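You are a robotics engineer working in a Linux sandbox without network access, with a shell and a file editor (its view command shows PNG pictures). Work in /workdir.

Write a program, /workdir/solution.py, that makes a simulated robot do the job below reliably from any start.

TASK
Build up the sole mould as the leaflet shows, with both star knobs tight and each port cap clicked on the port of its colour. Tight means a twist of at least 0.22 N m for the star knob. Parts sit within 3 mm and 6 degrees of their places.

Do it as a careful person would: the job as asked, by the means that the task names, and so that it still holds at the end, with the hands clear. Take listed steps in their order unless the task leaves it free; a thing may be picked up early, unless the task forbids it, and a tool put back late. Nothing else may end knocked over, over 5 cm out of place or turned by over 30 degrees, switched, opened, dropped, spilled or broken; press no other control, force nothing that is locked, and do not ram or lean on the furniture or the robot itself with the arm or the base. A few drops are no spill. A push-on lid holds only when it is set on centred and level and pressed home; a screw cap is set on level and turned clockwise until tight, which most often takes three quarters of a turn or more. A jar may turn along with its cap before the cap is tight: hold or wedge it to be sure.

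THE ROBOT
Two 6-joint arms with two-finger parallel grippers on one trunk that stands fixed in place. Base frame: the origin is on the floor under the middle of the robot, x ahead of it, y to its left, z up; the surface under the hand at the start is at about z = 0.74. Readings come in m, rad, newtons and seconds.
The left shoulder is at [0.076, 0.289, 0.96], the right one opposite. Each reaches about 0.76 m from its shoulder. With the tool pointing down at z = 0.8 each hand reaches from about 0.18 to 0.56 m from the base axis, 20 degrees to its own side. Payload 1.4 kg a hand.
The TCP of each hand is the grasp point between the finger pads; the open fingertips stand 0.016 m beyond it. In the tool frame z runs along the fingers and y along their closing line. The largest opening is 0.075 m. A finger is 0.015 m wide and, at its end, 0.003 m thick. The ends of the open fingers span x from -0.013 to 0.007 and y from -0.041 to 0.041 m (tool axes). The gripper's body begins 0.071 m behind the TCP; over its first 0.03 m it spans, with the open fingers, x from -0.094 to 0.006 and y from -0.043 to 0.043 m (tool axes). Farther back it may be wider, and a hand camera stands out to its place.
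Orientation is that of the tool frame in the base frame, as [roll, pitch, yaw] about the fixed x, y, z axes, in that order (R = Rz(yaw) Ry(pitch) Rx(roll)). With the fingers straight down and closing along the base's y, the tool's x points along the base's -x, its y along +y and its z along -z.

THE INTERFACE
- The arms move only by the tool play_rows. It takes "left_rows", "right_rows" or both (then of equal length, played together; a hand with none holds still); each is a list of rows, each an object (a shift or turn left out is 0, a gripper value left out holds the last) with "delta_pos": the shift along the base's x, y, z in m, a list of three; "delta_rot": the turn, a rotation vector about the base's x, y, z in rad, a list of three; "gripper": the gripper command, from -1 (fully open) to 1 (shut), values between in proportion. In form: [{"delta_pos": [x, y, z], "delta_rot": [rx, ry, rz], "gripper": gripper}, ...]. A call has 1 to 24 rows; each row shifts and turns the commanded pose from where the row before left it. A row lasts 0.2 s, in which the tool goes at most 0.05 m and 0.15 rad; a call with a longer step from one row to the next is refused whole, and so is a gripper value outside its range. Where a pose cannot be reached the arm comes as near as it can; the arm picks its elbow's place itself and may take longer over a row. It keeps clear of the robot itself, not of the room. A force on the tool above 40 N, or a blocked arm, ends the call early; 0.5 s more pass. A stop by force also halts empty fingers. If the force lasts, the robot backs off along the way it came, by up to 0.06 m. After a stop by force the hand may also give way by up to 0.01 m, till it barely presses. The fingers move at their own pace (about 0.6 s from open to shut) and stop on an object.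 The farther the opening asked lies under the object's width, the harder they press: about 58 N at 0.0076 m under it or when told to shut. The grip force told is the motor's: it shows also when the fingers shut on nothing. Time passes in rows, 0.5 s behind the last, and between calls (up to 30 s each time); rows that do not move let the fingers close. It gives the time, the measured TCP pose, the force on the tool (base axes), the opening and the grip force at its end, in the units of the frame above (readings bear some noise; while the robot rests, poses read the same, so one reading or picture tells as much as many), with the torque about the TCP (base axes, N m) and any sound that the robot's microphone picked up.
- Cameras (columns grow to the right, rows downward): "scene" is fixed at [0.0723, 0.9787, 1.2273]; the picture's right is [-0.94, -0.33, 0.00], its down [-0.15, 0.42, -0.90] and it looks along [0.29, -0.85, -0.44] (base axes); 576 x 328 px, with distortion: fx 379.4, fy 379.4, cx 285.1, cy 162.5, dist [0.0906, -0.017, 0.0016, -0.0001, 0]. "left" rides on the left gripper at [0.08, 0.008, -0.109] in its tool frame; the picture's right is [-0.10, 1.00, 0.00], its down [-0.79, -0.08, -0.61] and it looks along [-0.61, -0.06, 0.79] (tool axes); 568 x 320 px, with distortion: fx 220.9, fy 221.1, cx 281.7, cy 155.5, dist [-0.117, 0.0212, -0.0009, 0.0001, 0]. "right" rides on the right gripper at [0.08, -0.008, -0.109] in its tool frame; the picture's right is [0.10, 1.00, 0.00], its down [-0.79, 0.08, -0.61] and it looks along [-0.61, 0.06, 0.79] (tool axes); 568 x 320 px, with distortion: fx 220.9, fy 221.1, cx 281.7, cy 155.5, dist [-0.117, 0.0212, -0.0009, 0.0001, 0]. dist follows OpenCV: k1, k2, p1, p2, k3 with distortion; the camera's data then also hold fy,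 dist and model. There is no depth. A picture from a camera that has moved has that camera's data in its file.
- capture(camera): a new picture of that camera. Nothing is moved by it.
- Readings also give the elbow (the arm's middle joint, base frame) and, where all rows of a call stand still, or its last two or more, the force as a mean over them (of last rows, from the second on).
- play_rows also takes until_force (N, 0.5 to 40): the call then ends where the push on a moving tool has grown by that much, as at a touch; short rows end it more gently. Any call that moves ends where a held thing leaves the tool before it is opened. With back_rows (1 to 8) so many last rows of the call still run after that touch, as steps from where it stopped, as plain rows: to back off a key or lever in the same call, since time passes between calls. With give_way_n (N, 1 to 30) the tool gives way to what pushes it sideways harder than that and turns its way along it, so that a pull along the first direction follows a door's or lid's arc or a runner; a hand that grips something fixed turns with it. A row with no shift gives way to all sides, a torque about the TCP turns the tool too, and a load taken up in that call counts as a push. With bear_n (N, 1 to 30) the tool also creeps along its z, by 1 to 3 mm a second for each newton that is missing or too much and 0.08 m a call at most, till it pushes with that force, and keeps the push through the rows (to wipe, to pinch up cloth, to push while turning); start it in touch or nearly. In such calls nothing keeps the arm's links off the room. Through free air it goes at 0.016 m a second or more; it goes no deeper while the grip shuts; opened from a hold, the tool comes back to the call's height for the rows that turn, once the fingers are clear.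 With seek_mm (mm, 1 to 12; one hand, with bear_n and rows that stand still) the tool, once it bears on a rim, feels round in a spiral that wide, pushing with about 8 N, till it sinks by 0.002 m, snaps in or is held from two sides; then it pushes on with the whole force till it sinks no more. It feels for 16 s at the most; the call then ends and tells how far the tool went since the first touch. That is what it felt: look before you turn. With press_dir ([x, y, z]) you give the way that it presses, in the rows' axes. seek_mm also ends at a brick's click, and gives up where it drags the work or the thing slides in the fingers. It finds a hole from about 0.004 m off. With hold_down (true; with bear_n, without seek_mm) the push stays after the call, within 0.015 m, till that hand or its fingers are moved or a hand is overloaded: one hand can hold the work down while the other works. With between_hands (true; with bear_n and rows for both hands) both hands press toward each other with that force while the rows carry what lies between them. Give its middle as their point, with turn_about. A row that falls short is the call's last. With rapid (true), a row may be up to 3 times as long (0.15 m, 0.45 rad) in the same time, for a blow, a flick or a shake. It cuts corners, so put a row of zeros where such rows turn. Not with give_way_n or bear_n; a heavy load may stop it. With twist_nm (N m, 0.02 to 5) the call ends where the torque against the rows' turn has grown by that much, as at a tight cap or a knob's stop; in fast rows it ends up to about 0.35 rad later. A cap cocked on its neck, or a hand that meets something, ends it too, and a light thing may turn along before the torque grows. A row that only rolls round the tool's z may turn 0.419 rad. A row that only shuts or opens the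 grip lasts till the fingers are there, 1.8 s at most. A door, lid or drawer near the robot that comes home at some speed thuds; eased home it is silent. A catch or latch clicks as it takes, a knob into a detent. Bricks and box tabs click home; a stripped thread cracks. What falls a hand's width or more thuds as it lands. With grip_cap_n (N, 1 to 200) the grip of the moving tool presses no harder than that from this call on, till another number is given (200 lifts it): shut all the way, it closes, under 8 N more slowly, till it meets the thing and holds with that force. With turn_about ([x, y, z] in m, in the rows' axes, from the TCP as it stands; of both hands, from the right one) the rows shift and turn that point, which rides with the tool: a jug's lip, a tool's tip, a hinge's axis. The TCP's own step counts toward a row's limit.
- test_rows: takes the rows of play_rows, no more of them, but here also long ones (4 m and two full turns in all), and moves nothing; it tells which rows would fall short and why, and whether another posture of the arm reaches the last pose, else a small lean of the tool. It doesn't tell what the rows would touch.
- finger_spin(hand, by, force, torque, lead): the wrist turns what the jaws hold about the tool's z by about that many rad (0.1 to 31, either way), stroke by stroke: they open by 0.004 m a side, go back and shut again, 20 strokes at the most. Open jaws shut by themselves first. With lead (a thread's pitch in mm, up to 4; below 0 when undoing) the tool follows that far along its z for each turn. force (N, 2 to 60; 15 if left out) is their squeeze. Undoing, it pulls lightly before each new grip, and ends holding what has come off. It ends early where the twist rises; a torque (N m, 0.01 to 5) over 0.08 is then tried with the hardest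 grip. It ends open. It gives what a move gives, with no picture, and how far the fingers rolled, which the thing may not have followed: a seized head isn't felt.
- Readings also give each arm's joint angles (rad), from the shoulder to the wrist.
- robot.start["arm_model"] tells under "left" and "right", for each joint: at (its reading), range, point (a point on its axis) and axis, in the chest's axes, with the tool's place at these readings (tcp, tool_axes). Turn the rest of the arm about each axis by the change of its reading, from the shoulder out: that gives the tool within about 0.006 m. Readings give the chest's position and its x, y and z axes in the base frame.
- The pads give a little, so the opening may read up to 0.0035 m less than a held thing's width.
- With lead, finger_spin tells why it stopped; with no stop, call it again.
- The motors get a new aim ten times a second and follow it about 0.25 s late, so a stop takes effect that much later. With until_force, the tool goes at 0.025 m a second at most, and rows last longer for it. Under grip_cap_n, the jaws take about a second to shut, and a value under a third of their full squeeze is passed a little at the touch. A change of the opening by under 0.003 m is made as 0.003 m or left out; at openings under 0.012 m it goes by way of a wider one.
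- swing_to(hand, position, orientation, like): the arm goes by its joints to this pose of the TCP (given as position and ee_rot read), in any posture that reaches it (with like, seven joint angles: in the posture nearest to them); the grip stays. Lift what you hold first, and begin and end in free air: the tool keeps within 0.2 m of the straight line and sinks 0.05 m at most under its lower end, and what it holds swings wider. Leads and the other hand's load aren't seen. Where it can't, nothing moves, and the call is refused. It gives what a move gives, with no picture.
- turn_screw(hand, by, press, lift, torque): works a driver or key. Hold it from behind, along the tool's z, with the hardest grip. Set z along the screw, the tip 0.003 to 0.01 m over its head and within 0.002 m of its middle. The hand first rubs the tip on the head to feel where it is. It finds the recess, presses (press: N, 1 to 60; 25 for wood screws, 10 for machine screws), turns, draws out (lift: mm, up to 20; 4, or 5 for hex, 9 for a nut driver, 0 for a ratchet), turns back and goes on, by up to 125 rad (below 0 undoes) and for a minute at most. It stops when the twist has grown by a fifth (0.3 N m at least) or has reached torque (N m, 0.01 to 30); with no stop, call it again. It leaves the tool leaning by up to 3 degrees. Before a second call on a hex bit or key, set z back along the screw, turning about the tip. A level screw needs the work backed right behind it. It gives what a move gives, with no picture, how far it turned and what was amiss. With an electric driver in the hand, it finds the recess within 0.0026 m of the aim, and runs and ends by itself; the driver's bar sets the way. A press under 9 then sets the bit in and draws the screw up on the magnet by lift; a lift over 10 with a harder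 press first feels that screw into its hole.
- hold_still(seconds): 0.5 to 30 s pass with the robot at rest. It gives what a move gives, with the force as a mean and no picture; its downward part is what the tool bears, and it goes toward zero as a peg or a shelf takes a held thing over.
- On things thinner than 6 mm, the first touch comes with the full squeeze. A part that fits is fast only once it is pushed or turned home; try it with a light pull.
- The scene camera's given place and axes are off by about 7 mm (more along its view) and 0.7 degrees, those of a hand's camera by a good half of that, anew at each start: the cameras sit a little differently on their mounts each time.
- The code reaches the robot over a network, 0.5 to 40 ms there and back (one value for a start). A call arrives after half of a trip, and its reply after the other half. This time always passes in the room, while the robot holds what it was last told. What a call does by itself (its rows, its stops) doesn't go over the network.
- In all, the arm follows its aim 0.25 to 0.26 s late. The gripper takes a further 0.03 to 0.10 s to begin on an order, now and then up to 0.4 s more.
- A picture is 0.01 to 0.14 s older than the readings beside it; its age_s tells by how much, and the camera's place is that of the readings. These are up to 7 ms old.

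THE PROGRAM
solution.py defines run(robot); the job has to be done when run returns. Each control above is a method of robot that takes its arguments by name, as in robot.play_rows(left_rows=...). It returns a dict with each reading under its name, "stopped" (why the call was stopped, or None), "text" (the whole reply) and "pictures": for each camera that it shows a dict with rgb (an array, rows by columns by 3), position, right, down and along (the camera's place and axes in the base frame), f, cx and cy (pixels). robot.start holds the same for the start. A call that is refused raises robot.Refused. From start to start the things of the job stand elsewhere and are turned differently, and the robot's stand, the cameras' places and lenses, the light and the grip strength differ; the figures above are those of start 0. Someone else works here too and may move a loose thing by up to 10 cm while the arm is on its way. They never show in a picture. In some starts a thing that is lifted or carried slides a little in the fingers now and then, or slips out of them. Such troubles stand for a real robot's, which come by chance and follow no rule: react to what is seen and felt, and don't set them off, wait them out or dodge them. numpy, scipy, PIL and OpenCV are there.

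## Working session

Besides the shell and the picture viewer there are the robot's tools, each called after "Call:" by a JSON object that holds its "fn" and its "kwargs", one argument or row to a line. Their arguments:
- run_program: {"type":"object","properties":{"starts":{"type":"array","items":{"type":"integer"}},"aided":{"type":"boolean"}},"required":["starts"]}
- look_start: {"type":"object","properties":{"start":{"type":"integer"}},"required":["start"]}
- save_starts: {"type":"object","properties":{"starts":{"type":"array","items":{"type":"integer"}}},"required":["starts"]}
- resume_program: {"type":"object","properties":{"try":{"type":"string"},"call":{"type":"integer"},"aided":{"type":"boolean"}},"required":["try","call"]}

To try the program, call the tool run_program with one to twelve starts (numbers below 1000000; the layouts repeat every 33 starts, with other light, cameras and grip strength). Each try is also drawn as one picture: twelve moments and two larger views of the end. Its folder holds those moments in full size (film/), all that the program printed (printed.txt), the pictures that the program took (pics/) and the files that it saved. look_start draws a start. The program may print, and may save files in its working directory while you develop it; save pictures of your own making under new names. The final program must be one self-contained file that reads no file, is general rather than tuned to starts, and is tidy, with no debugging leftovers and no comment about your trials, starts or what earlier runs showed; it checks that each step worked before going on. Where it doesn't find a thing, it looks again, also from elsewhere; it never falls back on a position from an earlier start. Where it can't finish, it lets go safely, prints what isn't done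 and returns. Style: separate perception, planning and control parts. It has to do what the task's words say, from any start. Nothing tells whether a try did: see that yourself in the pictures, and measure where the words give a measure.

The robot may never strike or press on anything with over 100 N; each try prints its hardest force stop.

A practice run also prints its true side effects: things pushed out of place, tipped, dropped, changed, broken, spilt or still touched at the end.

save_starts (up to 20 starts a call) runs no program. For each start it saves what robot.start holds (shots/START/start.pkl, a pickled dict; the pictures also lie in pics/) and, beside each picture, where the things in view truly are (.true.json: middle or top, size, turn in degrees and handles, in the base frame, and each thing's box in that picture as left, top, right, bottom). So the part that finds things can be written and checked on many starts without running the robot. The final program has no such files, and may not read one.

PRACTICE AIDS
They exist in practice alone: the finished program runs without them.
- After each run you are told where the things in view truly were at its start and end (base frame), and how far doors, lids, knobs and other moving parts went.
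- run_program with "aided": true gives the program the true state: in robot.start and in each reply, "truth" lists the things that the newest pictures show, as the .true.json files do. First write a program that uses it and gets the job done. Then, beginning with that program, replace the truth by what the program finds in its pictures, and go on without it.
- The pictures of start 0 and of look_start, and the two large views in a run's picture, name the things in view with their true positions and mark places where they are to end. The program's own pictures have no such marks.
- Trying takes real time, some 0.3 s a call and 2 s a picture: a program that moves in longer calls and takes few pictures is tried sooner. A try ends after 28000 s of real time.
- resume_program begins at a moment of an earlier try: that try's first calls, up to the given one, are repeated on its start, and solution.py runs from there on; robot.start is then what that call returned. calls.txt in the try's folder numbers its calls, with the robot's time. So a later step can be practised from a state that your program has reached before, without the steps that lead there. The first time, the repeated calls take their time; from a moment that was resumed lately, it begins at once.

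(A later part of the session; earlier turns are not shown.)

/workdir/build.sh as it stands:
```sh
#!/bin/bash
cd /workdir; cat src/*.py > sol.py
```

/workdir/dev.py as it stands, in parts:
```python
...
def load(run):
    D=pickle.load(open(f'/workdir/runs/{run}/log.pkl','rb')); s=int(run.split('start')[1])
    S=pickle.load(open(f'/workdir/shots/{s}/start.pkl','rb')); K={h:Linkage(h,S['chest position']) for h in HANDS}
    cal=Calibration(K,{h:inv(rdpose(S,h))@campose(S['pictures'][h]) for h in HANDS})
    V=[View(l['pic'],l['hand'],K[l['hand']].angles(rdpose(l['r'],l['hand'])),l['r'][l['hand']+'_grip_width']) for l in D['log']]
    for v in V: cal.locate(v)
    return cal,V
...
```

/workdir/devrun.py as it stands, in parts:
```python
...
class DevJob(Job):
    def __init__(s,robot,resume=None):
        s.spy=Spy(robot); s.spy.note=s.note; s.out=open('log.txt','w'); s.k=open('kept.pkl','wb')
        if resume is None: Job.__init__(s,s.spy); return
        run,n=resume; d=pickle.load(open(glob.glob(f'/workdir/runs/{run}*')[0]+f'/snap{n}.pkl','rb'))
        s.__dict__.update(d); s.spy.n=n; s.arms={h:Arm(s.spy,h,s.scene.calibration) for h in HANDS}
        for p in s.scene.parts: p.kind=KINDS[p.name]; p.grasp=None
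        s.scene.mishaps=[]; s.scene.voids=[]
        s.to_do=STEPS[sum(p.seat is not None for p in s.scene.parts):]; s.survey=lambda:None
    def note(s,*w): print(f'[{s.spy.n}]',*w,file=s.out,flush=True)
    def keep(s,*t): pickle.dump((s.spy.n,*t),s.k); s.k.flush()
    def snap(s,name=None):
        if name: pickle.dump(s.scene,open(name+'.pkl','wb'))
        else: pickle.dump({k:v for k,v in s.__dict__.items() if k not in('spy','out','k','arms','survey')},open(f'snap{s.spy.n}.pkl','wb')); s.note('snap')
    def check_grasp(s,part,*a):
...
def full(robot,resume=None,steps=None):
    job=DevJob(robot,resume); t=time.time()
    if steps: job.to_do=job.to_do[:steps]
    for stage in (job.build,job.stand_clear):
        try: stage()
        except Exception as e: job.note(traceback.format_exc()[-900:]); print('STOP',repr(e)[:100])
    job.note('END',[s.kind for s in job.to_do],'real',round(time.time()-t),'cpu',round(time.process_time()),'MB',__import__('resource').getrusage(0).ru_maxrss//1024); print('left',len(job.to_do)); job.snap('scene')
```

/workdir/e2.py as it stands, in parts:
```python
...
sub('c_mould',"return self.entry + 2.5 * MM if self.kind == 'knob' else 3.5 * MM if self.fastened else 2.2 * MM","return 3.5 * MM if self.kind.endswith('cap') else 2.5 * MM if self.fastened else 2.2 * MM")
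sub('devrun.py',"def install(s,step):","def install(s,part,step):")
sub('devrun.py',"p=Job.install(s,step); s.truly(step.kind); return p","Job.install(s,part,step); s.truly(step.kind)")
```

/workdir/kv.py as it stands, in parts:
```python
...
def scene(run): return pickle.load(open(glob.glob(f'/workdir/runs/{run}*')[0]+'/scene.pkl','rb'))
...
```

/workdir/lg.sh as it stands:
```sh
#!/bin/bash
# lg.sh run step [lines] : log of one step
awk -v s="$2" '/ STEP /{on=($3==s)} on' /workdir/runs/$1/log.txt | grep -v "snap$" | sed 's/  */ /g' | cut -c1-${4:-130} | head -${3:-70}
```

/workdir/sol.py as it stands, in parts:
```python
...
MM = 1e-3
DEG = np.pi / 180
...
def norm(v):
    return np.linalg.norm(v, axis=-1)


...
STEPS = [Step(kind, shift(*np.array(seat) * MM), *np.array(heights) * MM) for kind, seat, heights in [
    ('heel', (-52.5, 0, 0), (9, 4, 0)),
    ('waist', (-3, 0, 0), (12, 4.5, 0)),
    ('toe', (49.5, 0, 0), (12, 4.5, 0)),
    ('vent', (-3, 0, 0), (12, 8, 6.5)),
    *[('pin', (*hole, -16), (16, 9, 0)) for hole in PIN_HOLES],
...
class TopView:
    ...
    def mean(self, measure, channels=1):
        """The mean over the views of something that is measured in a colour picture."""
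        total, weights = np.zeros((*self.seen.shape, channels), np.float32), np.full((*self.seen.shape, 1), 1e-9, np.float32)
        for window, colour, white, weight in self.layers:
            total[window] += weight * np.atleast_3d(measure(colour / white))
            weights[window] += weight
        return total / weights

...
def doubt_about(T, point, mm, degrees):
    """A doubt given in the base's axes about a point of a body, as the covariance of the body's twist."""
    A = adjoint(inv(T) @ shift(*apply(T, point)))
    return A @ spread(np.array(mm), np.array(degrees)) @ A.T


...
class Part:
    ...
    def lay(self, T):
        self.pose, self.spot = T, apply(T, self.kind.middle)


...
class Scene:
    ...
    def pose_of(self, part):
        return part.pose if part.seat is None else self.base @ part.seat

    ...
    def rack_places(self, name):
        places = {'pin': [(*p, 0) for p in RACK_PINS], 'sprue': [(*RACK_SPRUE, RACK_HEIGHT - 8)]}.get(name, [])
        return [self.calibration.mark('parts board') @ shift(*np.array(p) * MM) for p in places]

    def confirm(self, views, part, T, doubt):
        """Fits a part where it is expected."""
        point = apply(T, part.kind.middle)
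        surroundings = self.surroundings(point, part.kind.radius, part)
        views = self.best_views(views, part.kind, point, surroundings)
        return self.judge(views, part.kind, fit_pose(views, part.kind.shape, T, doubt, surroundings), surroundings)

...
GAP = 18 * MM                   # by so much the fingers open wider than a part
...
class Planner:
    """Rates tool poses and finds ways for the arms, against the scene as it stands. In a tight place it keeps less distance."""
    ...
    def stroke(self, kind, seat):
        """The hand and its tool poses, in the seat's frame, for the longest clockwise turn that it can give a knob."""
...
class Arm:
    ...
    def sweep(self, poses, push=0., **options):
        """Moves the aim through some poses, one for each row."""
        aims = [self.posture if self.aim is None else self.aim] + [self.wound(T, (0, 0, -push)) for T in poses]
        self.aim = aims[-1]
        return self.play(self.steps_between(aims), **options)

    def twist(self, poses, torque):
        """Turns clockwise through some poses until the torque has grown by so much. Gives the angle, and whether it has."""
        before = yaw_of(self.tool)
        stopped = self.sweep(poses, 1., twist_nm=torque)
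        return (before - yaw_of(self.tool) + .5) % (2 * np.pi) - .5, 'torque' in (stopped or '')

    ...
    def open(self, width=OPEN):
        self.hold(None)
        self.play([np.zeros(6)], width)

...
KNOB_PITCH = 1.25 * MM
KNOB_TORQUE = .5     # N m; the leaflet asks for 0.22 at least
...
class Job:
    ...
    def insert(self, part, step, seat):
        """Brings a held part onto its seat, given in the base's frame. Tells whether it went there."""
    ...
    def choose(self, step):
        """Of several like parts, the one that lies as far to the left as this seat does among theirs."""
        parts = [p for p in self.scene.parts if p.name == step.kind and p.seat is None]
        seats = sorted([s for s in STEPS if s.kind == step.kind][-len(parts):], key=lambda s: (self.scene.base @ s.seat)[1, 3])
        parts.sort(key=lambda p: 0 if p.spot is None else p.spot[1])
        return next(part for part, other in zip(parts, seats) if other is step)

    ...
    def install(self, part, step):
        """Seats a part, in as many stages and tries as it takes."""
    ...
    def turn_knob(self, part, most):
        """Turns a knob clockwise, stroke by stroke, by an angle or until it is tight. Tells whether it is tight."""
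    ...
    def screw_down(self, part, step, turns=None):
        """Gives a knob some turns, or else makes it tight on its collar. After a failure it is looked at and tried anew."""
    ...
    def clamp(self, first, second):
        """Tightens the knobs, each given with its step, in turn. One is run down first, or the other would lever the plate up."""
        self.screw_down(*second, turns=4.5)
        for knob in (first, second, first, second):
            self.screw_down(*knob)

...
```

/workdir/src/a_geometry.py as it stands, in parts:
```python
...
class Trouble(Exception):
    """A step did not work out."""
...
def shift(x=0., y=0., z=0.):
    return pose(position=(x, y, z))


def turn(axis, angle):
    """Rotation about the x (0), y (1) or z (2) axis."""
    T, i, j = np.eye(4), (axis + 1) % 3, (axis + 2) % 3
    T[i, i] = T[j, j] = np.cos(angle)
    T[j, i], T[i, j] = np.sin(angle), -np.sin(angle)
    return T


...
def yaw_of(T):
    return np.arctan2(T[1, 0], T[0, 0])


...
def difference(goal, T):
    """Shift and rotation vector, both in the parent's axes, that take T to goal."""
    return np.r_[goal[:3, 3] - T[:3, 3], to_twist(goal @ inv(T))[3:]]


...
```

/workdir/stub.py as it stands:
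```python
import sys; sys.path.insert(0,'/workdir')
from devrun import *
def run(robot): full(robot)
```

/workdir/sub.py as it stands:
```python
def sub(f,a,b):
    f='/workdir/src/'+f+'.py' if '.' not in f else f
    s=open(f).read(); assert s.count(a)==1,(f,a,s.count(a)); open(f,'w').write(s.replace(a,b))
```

View /workdir/v/a.png

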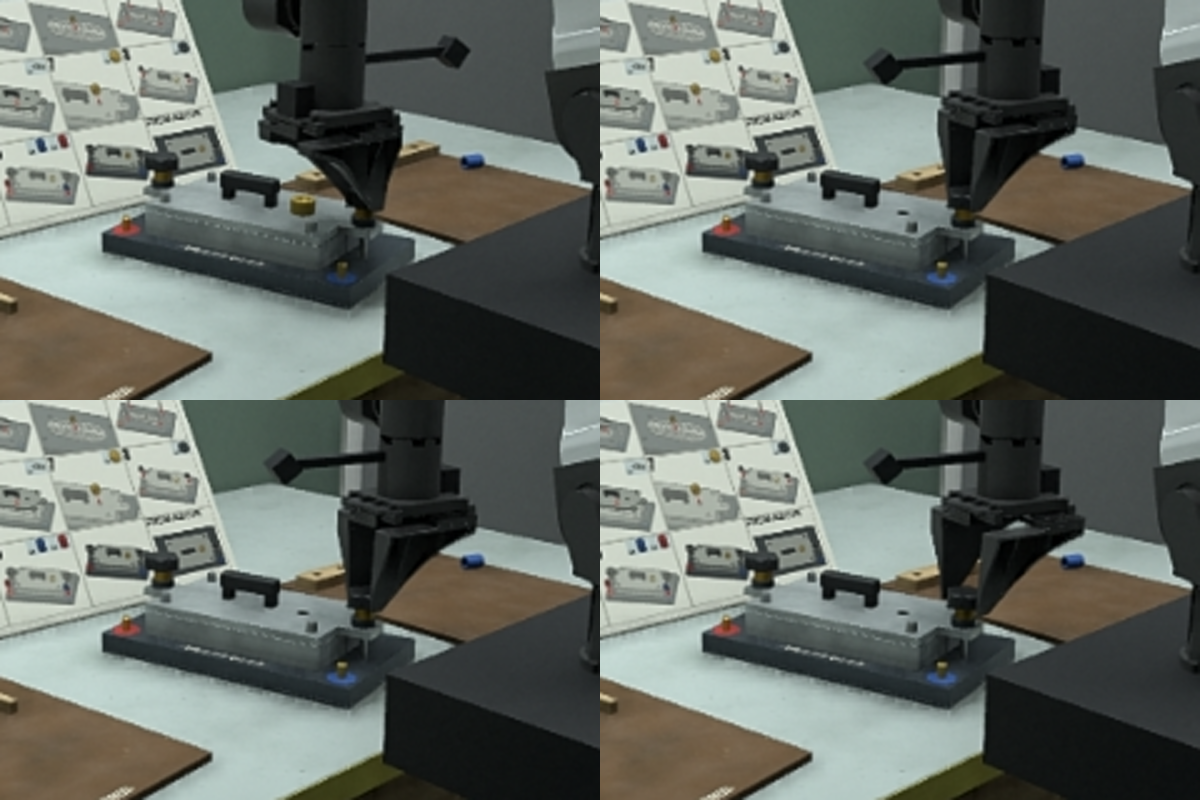

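```bash
cd /workdir; grep -l crack runs/03*/texts.txt; python - <<'E'
from sub import sub
sub('g_control','''        """Turns clockwise through some poses until the torque has grown by so much. Gives the angle, and whether it has."""
        before = yaw_of(self.tool)
        stopped = self.sweep(poses, 1., twist_nm=torque)
        return (before - yaw_of(self.tool) + .5) % (2 * np.pi) - .5, 'torque' in (stopped or '')''',
'''        """Turns about the vertical through some poses until the torque has grown by so much. Gives the angle, and whether it has."""
        before, way = yaw_of(self.tool), np.sign(difference(poses[0], self.tool)[5])
        stopped = self.sweep(poses, 1., twist_nm=torque)
        return (way * (yaw_of(self.tool) - before) + .5) % (2 * np.pi) - .5, 'torque' in (stopped or '')''')
sub('h_job','''    def turn_knob(self, part, most):
        """Turns a knob clockwise, stroke by stroke, by an angle or until it is tight. Tells whether it is tight."""
        hand, tools = Planner(self.scene, part).stroke(part.kind, self.scene.base @ part.seat)
        arm, opening, tight = self.arms[hand], part.kind.grips[0][1] + GAP, False
''','''    def turn_knob(self, part, turns):
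        """Gives a knob some turns, stroke by stroke: clockwise, or back if below 0. Tells whether it got tight before that."""
        hand, tools = Planner(self.scene, part).stroke(part.kind, self.scene.base @ part.seat)
        arm, opening, tight = self.arms[hand], part.kind.grips[0][1] + GAP, False
        way, most, torque = (1, 2 * np.pi * turns, KNOB_TORQUE) if turns > 0 else (-1, -2 * np.pi * turns, 2 * KNOB_TORQUE)
        tools = tools[::way]
''')
sub('h_job',"arm.twist(stroke[1:], KNOB_TORQUE)","arm.twist(stroke[1:], torque)")
sub('h_job',"shift(z=-turned / (2 * np.pi) * KNOB_PITCH)","shift(z=-way * turned / (2 * np.pi) * KNOB_PITCH)")
sub('h_job',"tight = self.turn_knob(part, 2 * np.pi * (turns or 8))","tight = self.turn_knob(part, turns or 8)")
sub('h_job','''            part.lay(self.scene.pose_of(part))
            part.seat = None
            self.install(part, step)
        raise Trouble('a knob does not get tight')''','''            self.review(part, step)
        raise Trouble('a knob does not get tight')''')
sub('h_job','''        """Tightens the knobs, each given with its step, in turn. One is run down first, or the other would lever the plate up."""
        self.screw_down(*second, turns=4.5)
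        for knob in (first, second, first, second):
            self.screw_down(*knob)''','''        """Tightens the knobs, each given with its step, in turn.

        A single knob levers the plate's far end up. So the second is run down most of the way before the first
        touches, and the first is eased again so that the second need not pry against it.
        """
        self.screw_down(*second, turns=4.5)
        self.screw_down(*first)
        with contextlib.suppress(Trouble):
            self.turn_knob(first[0], -.35)
        for knob in (second, first, second, first):
            self.screw_down(*knob)''')
sub('h_job','''    # ---- clamping ---''','''    def review(self, part, step):
        """Looks again at a part that was seated, and seats it anew if it has been disturbed."""
        part.lay(self.scene.pose_of(part))
        part.seat = None
        self.install(part, step)

    # ---- clamping ---''')
sub('h_job','''        while self.to_do:
            done = []
            for step in [step for step in self.to_do if step.kind == self.to_do[0].kind]:
                done.append((self.choose(step), step))
                self.install(*done[-1])
            if self.to_do[0].kind == 'knob':
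                self.clamp(*done)
            del self.to_do[:len(done)]
''','''        while self.to_do:
            name, done = self.to_do[0].kind, self.done
            for step in [step for step in self.to_do if step.kind == name]:
                done[name].append((self.choose(step), step))
                self.install(*done[name][-1])
            if name == 'knob':
                self.clamp(*done[name])
            for part, step in done[REVIEWS.get(name)]:
                self.review(part, step)
            del self.to_do[:len(done[name])]
''')
sub('h_job',"self.working, self.to_do = None, list(STEPS)","self.working, self.to_do, self.done = None, list(STEPS), defaultdict(list)")
sub('h_job',"CAP_PUSHES = range(6, 39, 4)\n","""CAP_PUSHES = range(6, 39, 4)
# After the steps of one kind, a light part that lies loose in its seat is looked at again.
REVIEWS = {'pin': 'vent', 'knob': 'sprue', 'blue cap': 'sprue'}
""")
sub('a_geometry',"from collections import namedtuple","from collections import defaultdict, namedtuple")
E
./build.sh; head -30 src/a_geometry.py; grep -n "STEP 1[4-5]\|knob [TF]" runs/032_start28/log.txt; ls runs/032_start28/snap*
```

```text
"""Builds up the sole mould with two arms and their hand cameras.

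The file has five parts: geometry, models (robot and mould), perception, planning and control,
followed by the job itself. Lengths are metres unless multiplied by MM; poses are 4x4 matrices.
"""
import contextlib
import copy
import functools
import itertools
from collections import defaultdict, namedtuple

import cv2
import numpy as np
from scipy.interpolate import CubicSpline
from scipy.spatial import ConvexHull
from scipy.spatial.transform import Rotation

MM = 1e-3
DEG = np.pi / 180
HANDS = ('left', 'right')
TABLE = 0.74


class Trouble(Exception):
    """A step did not work out."""


# ======================================================================================
# Geometry
# ======================================================================================
446:[1017] STEP 14 knob t 1215.6
467:[1060] STEP 15 knob t 1262.2
497:[1184] knob False 2.4
516:[1335] knob True 0.5
520:[1363] knob True 0.7
522:[1376] knob True 0.5
524:[1389] knob True 0.7
runs/032_start28/snap1017.pkl
runs/032_start28/snap102.pkl
runs/032_start28/snap1060.pkl
runs/032_start28/snap1389.pkl
runs/032_start28/snap146.pkl
runs/032_start28/snap1523.pkl
runs/032_start28/snap258.pkl
runs/032_start28/snap355.pkl
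runs/032_start28/snap399.pkl
runs/032_start28/snap457.pkl
runs/032_start28/snap523.pkl
runs/032_start28/snap584.pkl
runs/032_start28/snap639.pkl
runs/032_start28/snap691.pkl
runs/032_start28/snap746.pkl
runs/032_start28/snap793.pkl
runs/032_start28/snap872.pkl
runs/032_start28/snap927.pkl
```

```bash
cd /workdir; python - <<'E'
s=open('devrun.py').read()
s=s.replace("""s.survey=lambda:None
""","""s.survey=lambda:None
        s.done=defaultdict(list)
        for p in s.scene.parts:
            if p.seat is not None and p.name!=s.to_do[0].kind: s.done[p.name].append((p,min((x for x in STEPS if x.kind==p.name),key=lambda x:norm(x.seat[:2,3]-p.seat[:2,3]))))
""")
s=s.replace("if k not in('spy','out','k','arms','survey')","if k not in('spy','out','k','arms','survey','done','to_do')")
open('devrun.py','w').write(s)
E
cat > solution.py <<'E'
import sys; sys.path.insert(0,'/workdir')
from devrun import *
def run(robot): full(robot,('032_start28',1017),2)
E
```

```text
(no output)
```

Call:
{"fn": "resume_program", "kwargs": {
  "try": "runs/032_start28",
  "call": 1017,
  "aided": true
}}

```text
start 28: the program ran to its end; ended at 1830 s after 404 calls; force stops 0; side effects: none; picture: runs/034_start28/film.png
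truly, at the start (base frame, m): mould base middle [0.462, 0.253, 0.775], turned -165.0 degrees; outer side ring middle [0.348, 0.58, 0.76], turned -82.0 degrees; inner side ring middle [0.43, 0.593, 0.76], turned -82.0 degrees; core plate middle [0.535, 0.608, 0.774], turned -82.0 degrees; heel insert middle [0.341, 0.018, 0.754], turned 67.0 degrees; waist insert middle [0.362, -0.05, 0.754], turned -90.0 degrees; toe insert middle [0.362, -0.133, 0.754], turned -90.0 degrees; vent plug middle [0.396, 0.104, 0.747], turned -90.0 degrees; guide pin middle [0.565, 0.05, 0.777], turned -90.0 degrees; guide pin middle [0.565, 0.008, 0.777], turned -90.0 degrees; guide pin middle [0.565, -0.034, 0.777], turned -90.0 degrees; guide pin middle [0.565, -0.076, 0.777], turned -90.0 degrees; sprue bush middle [0.527, -0.139, 0.759], turned -13.0 degrees; clamp collar middle [0.435, -0.011, 0.752], turned -10.0 degrees; clamp collar middle [0.518, -0.094, 0.752], turned -159.0 degrees; star knob middle [0.48, 0.071, 0.76], turned -127.0 degrees
truly, at the end (base frame, m): mould base middle [0.461, 0.253, 0.775], turned -165.0 degrees; outer side ring middle [0.454, 0.28, 0.774], turned -165.0 degrees; inner side ring middle [0.469, 0.226, 0.774], turned -165.0 degrees; core plate middle [0.462, 0.253, 0.801], turned -165.0 degrees; guide pin middle [0.528, 0.315, 0.775], turned -131.0 degrees; guide pin middle [0.374, 0.273, 0.775], turned -176.0 degrees; guide pin middle [0.55, 0.233, 0.775], turned -131.0 degrees; guide pin middle [0.395, 0.191, 0.775], turned -64.0 degrees; sprue bush middle [0.414, 0.24, 0.797], turned -83.0 degrees; clamp collar middle [0.571, 0.282, 0.798], turned 37.0 degrees; clamp collar middle [0.353, 0.223, 0.798], turned -97.0 degrees; star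 knob middle [0.571, 0.283, 0.814], turned -133.0 degrees; star knob middle [0.352, 0.224, 0.815], turned 148.0 degrees; red port cap middle [0.615, -0.088, 0.749], turned -54.0 degrees; blue port cap middle [0.485, -0.147, 0.757], turned 157.0 degrees; mould plate board middle [0.456, 0.596, 0.75], turned -82.0 degrees
left 0
```

```bash
cd /workdir; tail -32 runs/034_start28/log.txt | cut -c1-130 | grep -v "stroke 1[28][0-9] False"; grep "twist_nm" runs/034_start28/texts.txt | tail -12 | cut -c1-170; grep -h "knob [TF]" runs/032*/log.txt | awk '{printf "%s%s ", substr($3,1,1),$4; if(NR%5==0) print ""}'
```

```text
[1333]   stroke 79 True 0.032 -0.08
[1336] knob True 0.5
[1354]   stroke 7 False 0.0328 -0.09
[1375]   stroke 183 True 0.032 0.03
[1378] knob True 1.1
[1385]   stroke 101 True 0.0328 -0.08
[1388] knob True 0.6
[1397]   stroke 4 True 0.032 -0.21
[1400] knob True 1.1
[1410]   stroke 7 True 0.0328 -0.12
[1413] knob True 0.6
[1413] snap
[1413] STEP 11 sprue t 1821.8
[1418]   on seat 2 1.00 paint 0.95 ends 0.0 height 0.3
[1419]   TRUE sprue [48.8  0.4 35. ] z [25. 46.] tilt 0 yaw 82.0
[1421] END [] real 1281 cpu 10 MB 137
1301 play_rows [('left_rows', 16), ('twist_nm', 0.5)] None F[-5.8, -1.5, 0.0] M[-0.29, 0.5, 0.06] w0.0328 | 
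1308 play_rows [('left_rows', 16), ('twist_nm', 0.5)] None F[-5.1, 0.0, 0.7] M[-0.47, 0.86, 0.09] w0.0324 | 
1316 play_rows [('left_rows', 16), ('twist_nm', 0.5)] None F[1.1, -0.8, 0.7] M[-0.3, 0.47, 0.12] w0.032 | 
1324 play_rows [('left_rows', 16), ('twist_nm', 0.5)] None F[-7.5, -1.6, -0.3] M[-0.33, 0.16, 0.12] w0.032 | 
1333 play_rows [('left_rows', 16), ('twist_nm', 0.5)] stopped in row 12 (left hand): the torque grew by the amount asked; the commanded pose is now the measured one F[3.7
1345 play_rows [('left_rows', 16), ('twist_nm', 1.0)] None F[-9.4, -0.3, -0.4] M[0.29, -0.32, -0.08] w0.0328 | 
1354 play_rows [('left_rows', 1), ('twist_nm', 1.0)] None F[8.7, 1.2, 0.2] M[0.11, 0.07, -0.09] w0.0328 | 
1366 play_rows [('left_rows', 24), ('twist_nm', 0.5)] None F[4.8, -1.8, 0.2] M[0.0, 0.01, 0.07] w0.0324 | 
1375 play_rows [('left_rows', 24), ('twist_nm', 0.5)] stopped in row 24 (left hand): the torque grew by the amount asked; the commanded pose is now the measured one F[1.2
1385 play_rows [('left_rows', 16), ('twist_nm', 0.5)] stopped in row 14 (left hand): the torque grew by the amount asked; the commanded pose is now the measured one F[1.4
1397 play_rows [('left_rows', 24), ('twist_nm', 0.5)] stopped in row 3 (left hand): the torque grew by the amount asked; the commanded pose is now the measured one F[3.6,
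1410 play_rows [('left_rows', 16), ('twist_nm', 0.5)] stopped in row 3 (left hand): the torque grew by the amount asked; the commanded pose is now the measured one F[-4.6
F2.4 T0.5 T0.7 T0.5 T0.7 
F2.4 T1.1 T0.6 T0.7 T0.6 
F2.4 T0.5 T0.7 T0.5 T0.7 
F2.4 T0.5 T0.7 T0.5 T0.7 
F2.3 T0.4 T1.1 T0.4 T1.1 
F2.4 T0.5 T0.7 T0.5 T0.7 
F2.4 T0.5 T0.7 T0.5 T0.7 
F2.4 T0.5 T0.7 T0.5 T0.7 
F2.4 T0.5 T1.1 T0.5 T1.1 
F2.4 T0.5 T1.1 T0.4 T1.0 
```

```bash
cd /workdir; python - <<'E'
from sub import sub
sub('h_job',"self.turn_knob(first[0], -.35)","self.turn_knob(first[0], -.27)")
import pickle
from dev import *
d=pickle.load(open('runs/032_start17/snap354.pkl','rb')); sc=d['scene']
e=pickle.load(open('runs/032_start17/scene.pkl','rb'))
d['scene']=e; d['working']='left'
pickle.dump(d,open('runs/032_start17/snap462.pkl','wb'))
E
./build.sh; cat > solution.py <<'E'
import sys; sys.path.insert(0,'/workdir')
from devrun import *
def run(robot): full(robot,('032_start17',462),4)
E
```

```text
(no output)
```

Call:
{"fn": "resume_program", "kwargs": {
  "try": "runs/032_start17",
  "call": 462,
  "aided": true
}}

```text
start 17: the program ran to its end; ended at 982 s after 347 calls; force stops 0; side effects: none; picture: runs/035_start17/film.png
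truly, at the start (base frame, m): mould base middle [0.535, 0.15, 0.775], turned -90.0 degrees; outer side ring middle [0.4, 0.474, 0.76], turned -92.0 degrees; inner side ring middle [0.479, 0.425, 0.76], turned 83.0 degrees; core plate middle [0.589, 0.467, 0.774], turned -92.0 degrees; heel insert middle [0.412, -0.067, 0.754], turned -90.0 degrees; waist insert middle [0.412, -0.15, 0.754], turned -90.0 degrees; toe insert middle [0.39, -0.221, 0.754], turned 1.0 degrees; vent plug middle [0.435, 0.0, 0.747], turned -159.0 degrees; guide pin middle [0.615, -0.05, 0.777], turned -90.0 degrees; guide pin middle [0.615, -0.092, 0.777], turned -90.0 degrees; guide pin middle [0.615, -0.134, 0.777], turned -90.0 degrees; guide pin middle [0.615, -0.176, 0.777], turned -90.0 degrees; sprue bush middle [0.673, -0.241, 0.752], turned 89.0 degrees; clamp collar middle [0.496, -0.079, 0.752], turned 166.0 degrees; clamp collar middle [0.522, -0.254, 0.752], turned -114.0 degrees; star knob middle [0.553, 0.001, 0.756], turned 180.0 degrees
truly, at the end (base frame, m): mould base middle [0.535, 0.15, 0.775], turned -90.0 degrees; outer side ring middle [0.4, 0.474, 0.76], turned -92.0 degrees; inner side ring middle [0.479, 0.425, 0.76], turned 83.0 degrees; core plate middle [0.589, 0.467, 0.774], turned -92.0 degrees; heel insert middle [0.535, 0.202, 0.768], turned -90.0 degrees; waist insert middle [0.535, 0.153, 0.768], turned -90.0 degrees; toe insert middle [0.536, 0.101, 0.768], turned -90.0 degrees; vent plug middle [0.535, 0.153, 0.769], turned 65.0 degrees; guide pin middle [0.493, 0.23, 0.775], turned -8.0 degrees; guide pin middle [0.577, 0.23, 0.775], turned 46.0 degrees; guide pin middle [0.493, 0.07, 0.775], turned -59.0 degrees; guide pin middle [0.577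, 0.07, 0.775], turned -120.0 degrees; sprue bush middle [0.673, -0.241, 0.752], turned 89.0 degrees; clamp collar middle [0.499, -0.078, 0.752], turned 166.0 degrees; clamp collar middle [0.524, -0.253, 0.752], turned -114.0 degrees; star knob middle [0.553, 0.001, 0.756], turned 180.0 degrees
left 0
```

```bash
cd /workdir; cat runs/035_start17/log.txt | sed 's/  */ /g' | cut -c1-140 | grep -v "lower\|snap" | head -70
```

```text
[462] STEP 4 pin t None
[468] inspect pin ['0.78', '0.80'] paint 0.99 ends 0.0 lean 90 [ 0.3 0.2 -0.4]
[468] pin left tight False cost 16.9 tilt 0 touch [-2. 0. 13.]
[472] before 0.92 paint 0.97 [-0.1 -0.1 -0. -0. 0. 0.3]
[477] at grasp [-0.7 0.5 -0. -0. 0.2 0.1]
[478] width 0.0567 0.058
[482] in hand 1 0.79 p0.98 e0.0 [-0.3 0. -0. -0.1 0. 0.8] base [-0.2 -0.2 0.3]
[482] true-est (tool axes) [ 0.6 0.2 -0.2] tilt 90 est 90.4
[486] in hand 1 0.77 p0.98 e0.0 [-0.1 -0. -0.1 -0. 0. 0.3] base None
[486] true-est (tool axes) [ 1.6 0.3 -0.4] tilt 90 est 90.1
[501] inspect pin ['0.87', '0.87'] paint 0.98 ends 0.0 lean 90 [-0.5 -0.6 0.2]
[501] pin right tight False cost 8.5 tilt 37 touch [-2. 0. 13.]
[506] before 0.03 paint 0.75 [ 0.4 0.6 -0. 0. 0. -0.2]
[506] the pin is no longer there
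[514] inspect pin ['0.01'] paint 0.71 ends 0.0 lean 90 [ 0.2 0.1 -0. ]
[535] waited 2
[536] inspect pin ['0.81', '0.80'] paint 0.99 ends 0.0 lean 90 [0.1 1.6 0.1]
[536] pin right tight False cost 8.8 tilt 37 touch [-2. 0. 13.]
[539] before 0.83 paint 0.98 [-0.7 -1.8 -0. 0. 0. -0.8]
[542] at grasp [-0.2 -0.3 -1.8 -0.1 0.2 -0.1]
[543] width 0.0087 0.01
[547] in hand 1 0.53 p0.97 e0.0 [ 0.7 -0.1 0.1 0.2 0.8 -0.7] base [ 0.5 -0.5 0.2]
[547] true-est (tool axes) [-0.5 0.2 -0. ] tilt 90 est 90.9
[552] in hand 1 0.84 p0.61 e0.0 [-0.2 0.2 0.1 -0.1 -0.5 0.2] base [-1.1 0.1 -0.5]
[552] true-est (tool axes) [-0.4 -1.2 -0.1] tilt 1 est 0.5
[555] in hand 1 0.84 p0.60 e0.0 [ 0.2 -0. -0. -0. 0.3 0.1] base [-0.6 0.3 -0.1]
[555] true-est (tool axes) [-0. -0.9 0. ] tilt 1 est 0.1
[559] over seat [-0.2 -0.1 1.7 -0.2 0.1 0.2]
[564] fitted True -0.6
[570] waited 2
[576] on seat 2 0.81 paint 0.97 ends 0.0 height -0.1
[577] TRUE pin [-80. -42. 13.] z [-16. 42.] tilt 0 yaw 82.0
[577] STEP 5 pin t 702.4
[586] inspect pin ['0.59', '0.20'] paint 0.99 ends 0.0 lean 0 [ 3.4 0.8 13.8]
[586] pin right tight False cost 9.1 tilt 37 touch [0. 0. 3.]
[591] before 0.65 paint 0.98 [ 0.5 0.5 0.1 0. 0.1 -0. ]
[595] at grasp [ 0.2 -0.3 1.6 -0. 0. 0. ]
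[596] width 0.0087 0.01
[599] in hand 1 0.65 p0.97 e0.0 [-0. 0.1 -0. -0. 0.1 0.1] base [-0.9 0.5 0.2]
[599] true-est (tool axes) [ 9.7 -0.5 10.8] tilt 1 est 1.7
[602] in hand 1 0.57 p0.97 e0.0 [ 0. -0. 0. 0.1 -0. -0.2] base [-0.7 -0.5 -1.2]
[602] true-est (tool axes) [ 8.5 0.5 11.2] tilt 1 est 0.6
[616] inspect pin ['0.84', '0.85'] paint 0.99 ends 0.0 lean 0 [0.3 0.6 0.3]
[616] pin left tight False cost 0.7 tilt 7 touch [0. 0. 3.]
[621] before 0.69 paint 0.98 [-0.2 1.1 0. 0. 0. 0. ]
[626] at grasp [-0.7 0.3 -0.1 0. -0.1 0. ]
[627] width 0.0087 0.01
[630] in hand 1 0.71 p0.94 e0.0 [-1.6 0. -0.3 0.2 -0.2 0.1] base [-0.4 0. -0.2]
[630] true-est (tool axes) [ 0.8 -0.4 -1.1] tilt 1 est 0.7
[635] in hand 1 0.29 p0.94 e0.0 [-0. 0. -0.1 -0. 0.3 -0. ] base [ 0.1 0.6 -0.1]
[635] true-est (tool axes) [-0.3 -0.1 -1.4] tilt 0 est 0.7
[639] in hand 1 0.64 p0.80 e0.0 [-0.1 0. -0.1 0. -0.4 -0. ] base [-0.1 -0. 0.1]
[639] true-est (tool axes) [ 0.4 -0.3 -0.6] tilt 0 est 0.3
[643] over seat [-0.8 0.4 0.7 -0. 0.1 -0.2]
[647] fitted False 13.6
[651] in hand 1 0.71 p0.67 e0.0 [ 0. -0.1 0. -0.1 -0. -0. ] base [-0.4 -1.1 0.3]
[651] true-est (tool axes) [ 1.4 -0.7 -0.4] tilt 0 est 0.1
[655] over seat [-0.2 0.6 2.1 -0. -0.1 0. ]
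[659] fitted False 13.5
[663] in hand 1 0.71 p0.76 e0.0 [ 0.1 0. 0.1 0. -0.3 0. ] base [-0.3 0. 0.1]
[663] true-est (tool axes) [ 1.5 -0.1 -0.6] tilt 1 est 0.1
[667] over seat [-0.6 0.6 1.7 -0.1 0.1 0. ]
[671] fitted False 13.8
[675] in hand 1 0.64 p0.86 e0.0 [-0.1 0. -0.1 -0. 0.3 -0. ] base [-0.2 0.1 0.1]
[675] true-est (tool axes) [ 1.2 -0.5 -0.2] tilt 1 est 0.3
[679] over seat [-0.1 0.4 2.4 0.2 -0. -0. ]
[688] fitted True -1.8
[697] on seat 2 0.70 paint 0.98 ends 0.0 height -0.5
[698] TRUE pin [-80. -42. 13.] z [-16. 42.] tilt 0 yaw 82.0
[698] TRUE pin [-80. 42. 13.] z [-16. 42.] tilt 0 yaw 136.0
```

```bash
cd /workdir; python - <<'E'
from sub import sub
sub('h_job','''        kind, scene, expected, views, axis = part.kind, self.scene, part.pose, [], np.zeros(3)
''','''        kind, scene, last, views, axis = part.kind, self.scene, [part.pose] * part.loose, [], np.zeros(3)
''')
sub('h_job','''            if expected is not None:
                finds.append(scene.confirm(views, part, expected, doubt_about(expected, kind.middle, (2, 2, .5), (1, 1, 2))))
''','''            finds += [scene.confirm(views, part, T, doubt_about(T, kind.middle, (2, 2, .5), (1, 1, 2)))
                      for T in last + [T for T in scene.rack_places(part.name) if norm((T[:3, 3] - spot)[:2]) < 15 * MM]]
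''')
E
./build.sh; ./lg.sh 032_start1 16 200 120 | grep -v "lower\|in hand" | head -42; ./lg.sh 032_start21 3 200 120 | grep -v "lower\|in hand" | head -42
```

```text
[1244] STEP 16 red cap t 1677.7
[1253] inspect red cap ['0.88', '0.32'] paint 0.98 ends 0.4 lean 90 [-5.7 1.2 0.4]
[1258] inspect red cap ['0.84', '0.31'] paint 0.99 ends 0.5 lean 90 [-5.6 1.4 0.3]
[1262] inspect red cap ['0.84', '0.31'] paint 0.99 ends 1.1 lean 90 [-5.7 1.3 0.3]
[1262] red cap right tight False cost 7.5 tilt 37 touch [ 0. 0. 11.]
[1266] before 0.66 paint 0.97 [-1. 0. -0. 0.1 -0. 0.2]
[1271] at grasp [ 0.6 -0.6 -0. 0. -0.2 0.1]
[1272] width 0.0165 0.0177
[1280] true-est (tool axes) [-0.6 1.5 0.7] tilt 89 est 88.1
[1286] true-est (tool axes) [-1.1 -0.2 0.7] tilt 1 est 0.5
[1289] true-est (tool axes) [-1.4 -0.5 1.6] tilt 1 est 0.3
[1291] over seat [ 0.1 -0.3 2. -0.2 0.1 0.1]
[1295] fitted False 13.2
[1300] true-est (tool axes) [-0.5 -0.4 0.7] tilt 1 est 0.5
[1304] over seat [ 1.7 0.3 5.4 0.1 -0.4 0. ]
[1308] fitted False 12.5
[1313] true-est (tool axes) [-0.5 -1.3 0.9] tilt 1 est 0.9
[1317] over seat [ 0.8 -0.1 4. 0. -0.1 -0. ]
[1325] push 6 False [-0.6, 0.5, 6.0] [ 0.5 -0.7 -0.6 0. -0.2 -0. ]
[1326] push 10 False [0.8, 1.4, 9.3] [-0.4 -1.4 -2.2 -0.3 -0.1 -0.3]
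[1329] pull 7.165033992578063 1.471453254304018 [-0.8, 0.3, -1.4]
[1330] fitted False -0.2
[1335] true-est (tool axes) [-0.5 0.2 0.9] tilt 2 est 1.4
[1339] over seat [ 0.2 -0.1 1.8 -0.1 0.1 0.2]
[1343] fitted False 11.8
[1347] true-est (tool axes) [-1.1 -0.7 0.8] tilt 1 est 0.5
[1351] over seat [ 0.7 0.8 5.4 0.3 -0.2 0.2]
[1357] fitted False 12.3
[1361] true-est (tool axes) [-0.4 -1.1 0.5] tilt 0 est 0.8
[1365] over seat [-0.2 0.2 4.1 0.1 -0.1 0.1]
[1370] fitted False 12.0
[1374] true-est (tool axes) [-0.4 0.7 1.5] tilt 0 est 0.6
[1378] over seat [ 0.5 -0.2 2.9 -0. 0.1 0. ]
[1382] fitted False 12.8
[1387] true-est (tool axes) [-0.1 -1.2 0.5] tilt 1 est 0.7
[1391] over seat [ 0.8 -0.3 3. 0.2 -0.1 -0.1]
[1395] fitted False 12.4
[1399] true-est (tool axes) [-0.7 0.9 1.6] tilt 0 est 0.7
[1403] over seat [ 0.6 0.8 5.1 0.3 -0.3 0.1]
[1408] fitted False 12.1
[1413] true-est (tool axes) [ 0.1 -1.5 0.7] tilt 1 est 0.3
[1417] over seat [-0.5 -0.6 2.2 -0. 0.1 -0. ]
[233] STEP 3 vent t 257.7
[240] inspect vent ['0.76', '0.78'] paint 0.99 ends 2.0 lean 0 [-0.1 -0.9 0.6]
[240] vent left tight False cost 1.0 tilt 0 touch [ 0. 0. 13.]
[243] before 0.67 paint 0.93 [ 0.2 0.2 -0. 0. 0. 0. ]
[248] at grasp [ 0.6 -0.5 3.8 -0.2 -0.1 0.1]
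[249] width 0.0126 0.013800000000000002
[252] true-est (tool axes) [-0.1 2.4 0.9] tilt 0 est 0.6
[256] true-est (tool axes) [-0.3 -1. 0.6] tilt 1 est 0.9
[259] true-est (tool axes) [-0.7 -1.1 0.1] tilt 1 est 0.2
[262] over seat [-0.4 0.2 2.2 0. 0.2 -0.1]
[266] fitted False 8.6
[270] true-est (tool axes) [ 0.2 -0.1 0.5] tilt 1 est 0.4
[274] over seat [0.4 0.7 3.3 0.1 0. 0. ]
[279] fitted False 8.9
[283] true-est (tool axes) [ 0.9 -0.6 0.6] tilt 1 est 0.4
[287] over seat [-0.2 0.3 2.6 0.2 -0.1 0.2]
[292] fitted False 8.7
[296] true-est (tool axes) [-0. -0.1 0.9] tilt 1 est 0.2
[300] over seat [ 2.3 -0.4 5.8 0. -0.5 0.1]
[305] fitted False 8.6
[309] true-est (tool axes) [-0.8 -0.8 0.5] tilt 2 est 0.3
[313] over seat [-0.4 -1.2 3.2 -0.1 -0.1 0. ]
[317] fitted False 11.4
[321] true-est (tool axes) [ 1.3 -0.7 1.1] tilt 1 est 0.0
[325] over seat [ 1.1 -0.9 1.9 0.2 0.1 -0.1]
[329] fitted False 11.2
[333] true-est (tool axes) [-1. -0.1 1. ] tilt 1 est 0.1
[337] over seat [-0.2 -0.1 3. 0. -0.1 -0.1]
[342] fitted False 8.8
[347] true-est (tool axes) [-0.7 -0.8 1. ] tilt 1 est 0.3
[351] over seat [-0.6 -0.3 1.1 -0.2 0.4 0.3]
[354] fitted False 11.5
[359] true-est (tool axes) [-0.3 -0.3 0.9] tilt 2 est 0.3
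[363] over seat [ 1.6 -0.9 4.2 0. -0.2 0.1]
[367] fitted False 11.5
[371] true-est (tool axes) [0.1 0.1 0.6] tilt 1 est 0.3
[374] over seat [0.1 0.2 3.4 0.1 0.1 0.1]
[378] fitted False 11.4
[380] the vent does not go in
[383] true-est (tool axes) [1.7 1.6 0.8] tilt 1 est 0.5
[397] inspect vent ['0.65', '0.65'] paint 0.99 ends 2.0 lean 0 [ 0.4 -0.5 0.1]
[397] vent left tight False cost 1.0 tilt 0 touch [ 0. 0. 13.]
```

```bash
cd /workdir; awk '$1>=1318 && $1<=1331' runs/032_start1/texts.txt | cut -c1-330; awk -F'[][]' '$2>=1317 && $2<=1330' runs/032_start1/log.txt | cut -c1-120;  grep -h "at grasp" runs/032*/log.txt | sed 's/.*grasp \[//' | awk '{z=$3; b=int(z+10.5)-10; h[b]++} END{for(k=-5;k<=5;k++) printf "%d:%d ",k,h[k]}'
```

```text
1318 play_rows [('right_rows', 3)] None F[0.4, 1.4, 1.0] M[-0.07, 0.04, 0.03] w0.0165 | 
1319 play_rows [('right_rows', 1)] None F[-0.9, -0.2, 1.0] M[0.01, 0.02, 0.0] w0.0165 | 
1320 play_rows [('right_rows', 7)] None F[-5.3, -4.2, 1.5] M[0.09, -0.1, 0.05] w0.0165 | 
1321 play_rows [('right_rows', 3)] None F[-1.8, -0.5, 1.4] M[0.01, 0.05, 0.0] w0.0165 | 
1322 play_rows [('right_rows', 2)] None F[-1.4, -2.1, 2.1] M[-0.03, -0.03, -0.01] w0.0165 | 
1323 play_rows [('right_rows', 9)] None F[-2.4, -1.1, 4.8] M[-0.02, -0.07, -0.06] w0.0165 | 
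1324 play_rows [('right_rows', 1)] None F[-1.3, -0.2, 4.9] M[-0.03, -0.03, -0.03] w0.0165 | 
1325 play_rows [('right_rows', 5)] None F[-0.6, 0.5, 6.0] M[0.04, -0.06, -0.05] w0.0165 | 
1326 play_rows [('right_rows', 13)] None F[0.8, 1.4, 9.3] M[0.03, -0.06, -0.06] w0.0165 | 
1327 play_rows [('right_rows', 13)] stopped in row 13 (right hand): the arm was blocked; the commanded pose is now the measured one F[2.5, 1.5, -0.5] M[0.02, -0.04, 0.01] w0.0165 | stops so far: 1 stopped in row 13 (right hand): the arm was blocked; the commanded pose is now the measured one
1328 play_rows [('right_rows', 1)] None F[0.1, 0.0, 0.8] M[0.06, 0.01, 0.04] w0.0165 | stops so far: 1
1329 play_rows [('right_rows', 9)] None F[-0.8, 0.3, -1.4] M[-0.01, 0.02, -0.02] w0.0165 | stops so far: 1
1330 play_rows [('right_rows', 9)] None F[0.0, 1.0, 0.0] M[0.0, 0.03, 0.0] w0.0165 | stops so far: 1
1331 play_rows [('right_rows', 4)] None F[5.0, 5.1, -2.8] M[0.05, -0.03, 0.01] w0.0165 | stops so far: 1
[1317]   over seat [ 0.8 -0.1  4.   0.  -0.1 -0. ]
[1318]     lower 0 N [ 0.9  1.7 16.6  0.4 -0.4  0.2] -1.3
[1319]     lower 0 N [ 1.4  1.5 16.1  0.4 -0.5  0.1] -1.6
[1320]     lower 2 N [-0.5  0.5  9.1 -0.  -0.4  0.1] -2.0
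[1321]     lower 2 N [ 1.1 -1.2  1.5 -0.1 -0.2 -0.2] -1.9
[1322]     lower 2 N [ 0.6 -0.2  0.7 -0.1 -0.2 -0. ] -3.4
[1323]     lower 4 N [ 0.6 -0.1 -0.4  0.1 -0.3  0.1] -5.4
[1324]     lower 4 N [ 0.7 -0.1 -0.2  0.1 -0.3  0.1] -5.4
[1325]     push 6 False [-0.6, 0.5, 6.0] [ 0.5 -0.7 -0.6  0.  -0.2 -0. ]
[1326]     push 10 False [0.8, 1.4, 9.3] [-0.4 -1.4 -2.2 -0.3 -0.1 -0.3]
[1329]     pull 7.165033992578063 1.471453254304018 [-0.8, 0.3, -1.4]
[1330]   fitted False -0.2
-5:2 -4:0 -3:0 -2:6 -1:45 0:110 1:60 2:17 3:4 4:2 5:0 
```

```bash
cd /workdir; python - <<'E'
from sub import sub
sub('c_mould',"('vent', (-3, 0, 0), (12, 8, 6.5))","('vent', (-3, 0, 0), (12, 9.5, 6.5))")
sub('f_planning',"""        \"\"\"Costs by spin and grasp. A push along the fingers is the surest.\"\"\"""","""        \"\"\"Costs by spin and grasp. A push along the fingers is the surest, and only that way can it be a hard one.\"\"\"""")
sub('f_planning',"return np.mean(costs, 0) + (slant / (30 * DEG)) ** 2","return np.mean(costs, 0) + (slant / (18 * DEG if self.part.name.endswith('cap') else 30 * DEG)) ** 2")
E
./build.sh; grep -H "slipped out\|turned in the fingers\|no longer there" runs/029*/log.txt runs/03[12]*/log.txt | sed 's/runs\///; s/\/log.txt//' | awk '{printf "%s; ", $0}' | sed 's/the //g' | cut -c1-2500
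```

```text
029_start12:[857] sprue is no longer there; 029_start13:[1015] part has slipped out; 029_start13:[1074] sprue is no longer there; 029_start13:[1087] sprue is no longer there; 029_start13:[1100] sprue is no longer there; 029_start13:[1112] sprue is no longer there; 029_start19:[190] part has slipped out; 029_start9:[158] waist is no longer there; 031_start17:[835] part has slipped out; 031_start23:[334] vent is no longer there; 031_start23:[847] part has slipped out; 031_start25:[406] pin is no longer there; 031_start26:[216] waist is no longer there; 031_start6:[733] part has slipped out; 032_start15:[832] sprue is no longer there; 032_start15:[1435] red cap is no longer there; 032_start24:[357] vent is no longer there; 032_start28:[158] waist is no longer there; 032_start28:[1474] red cap is no longer there; 032_start30:[262] part has slipped out; 032_start30:[987] knob is no longer there; 
```

```bash
cd /workdir; cp stub.py solution.py
```

```text
(no output)
```

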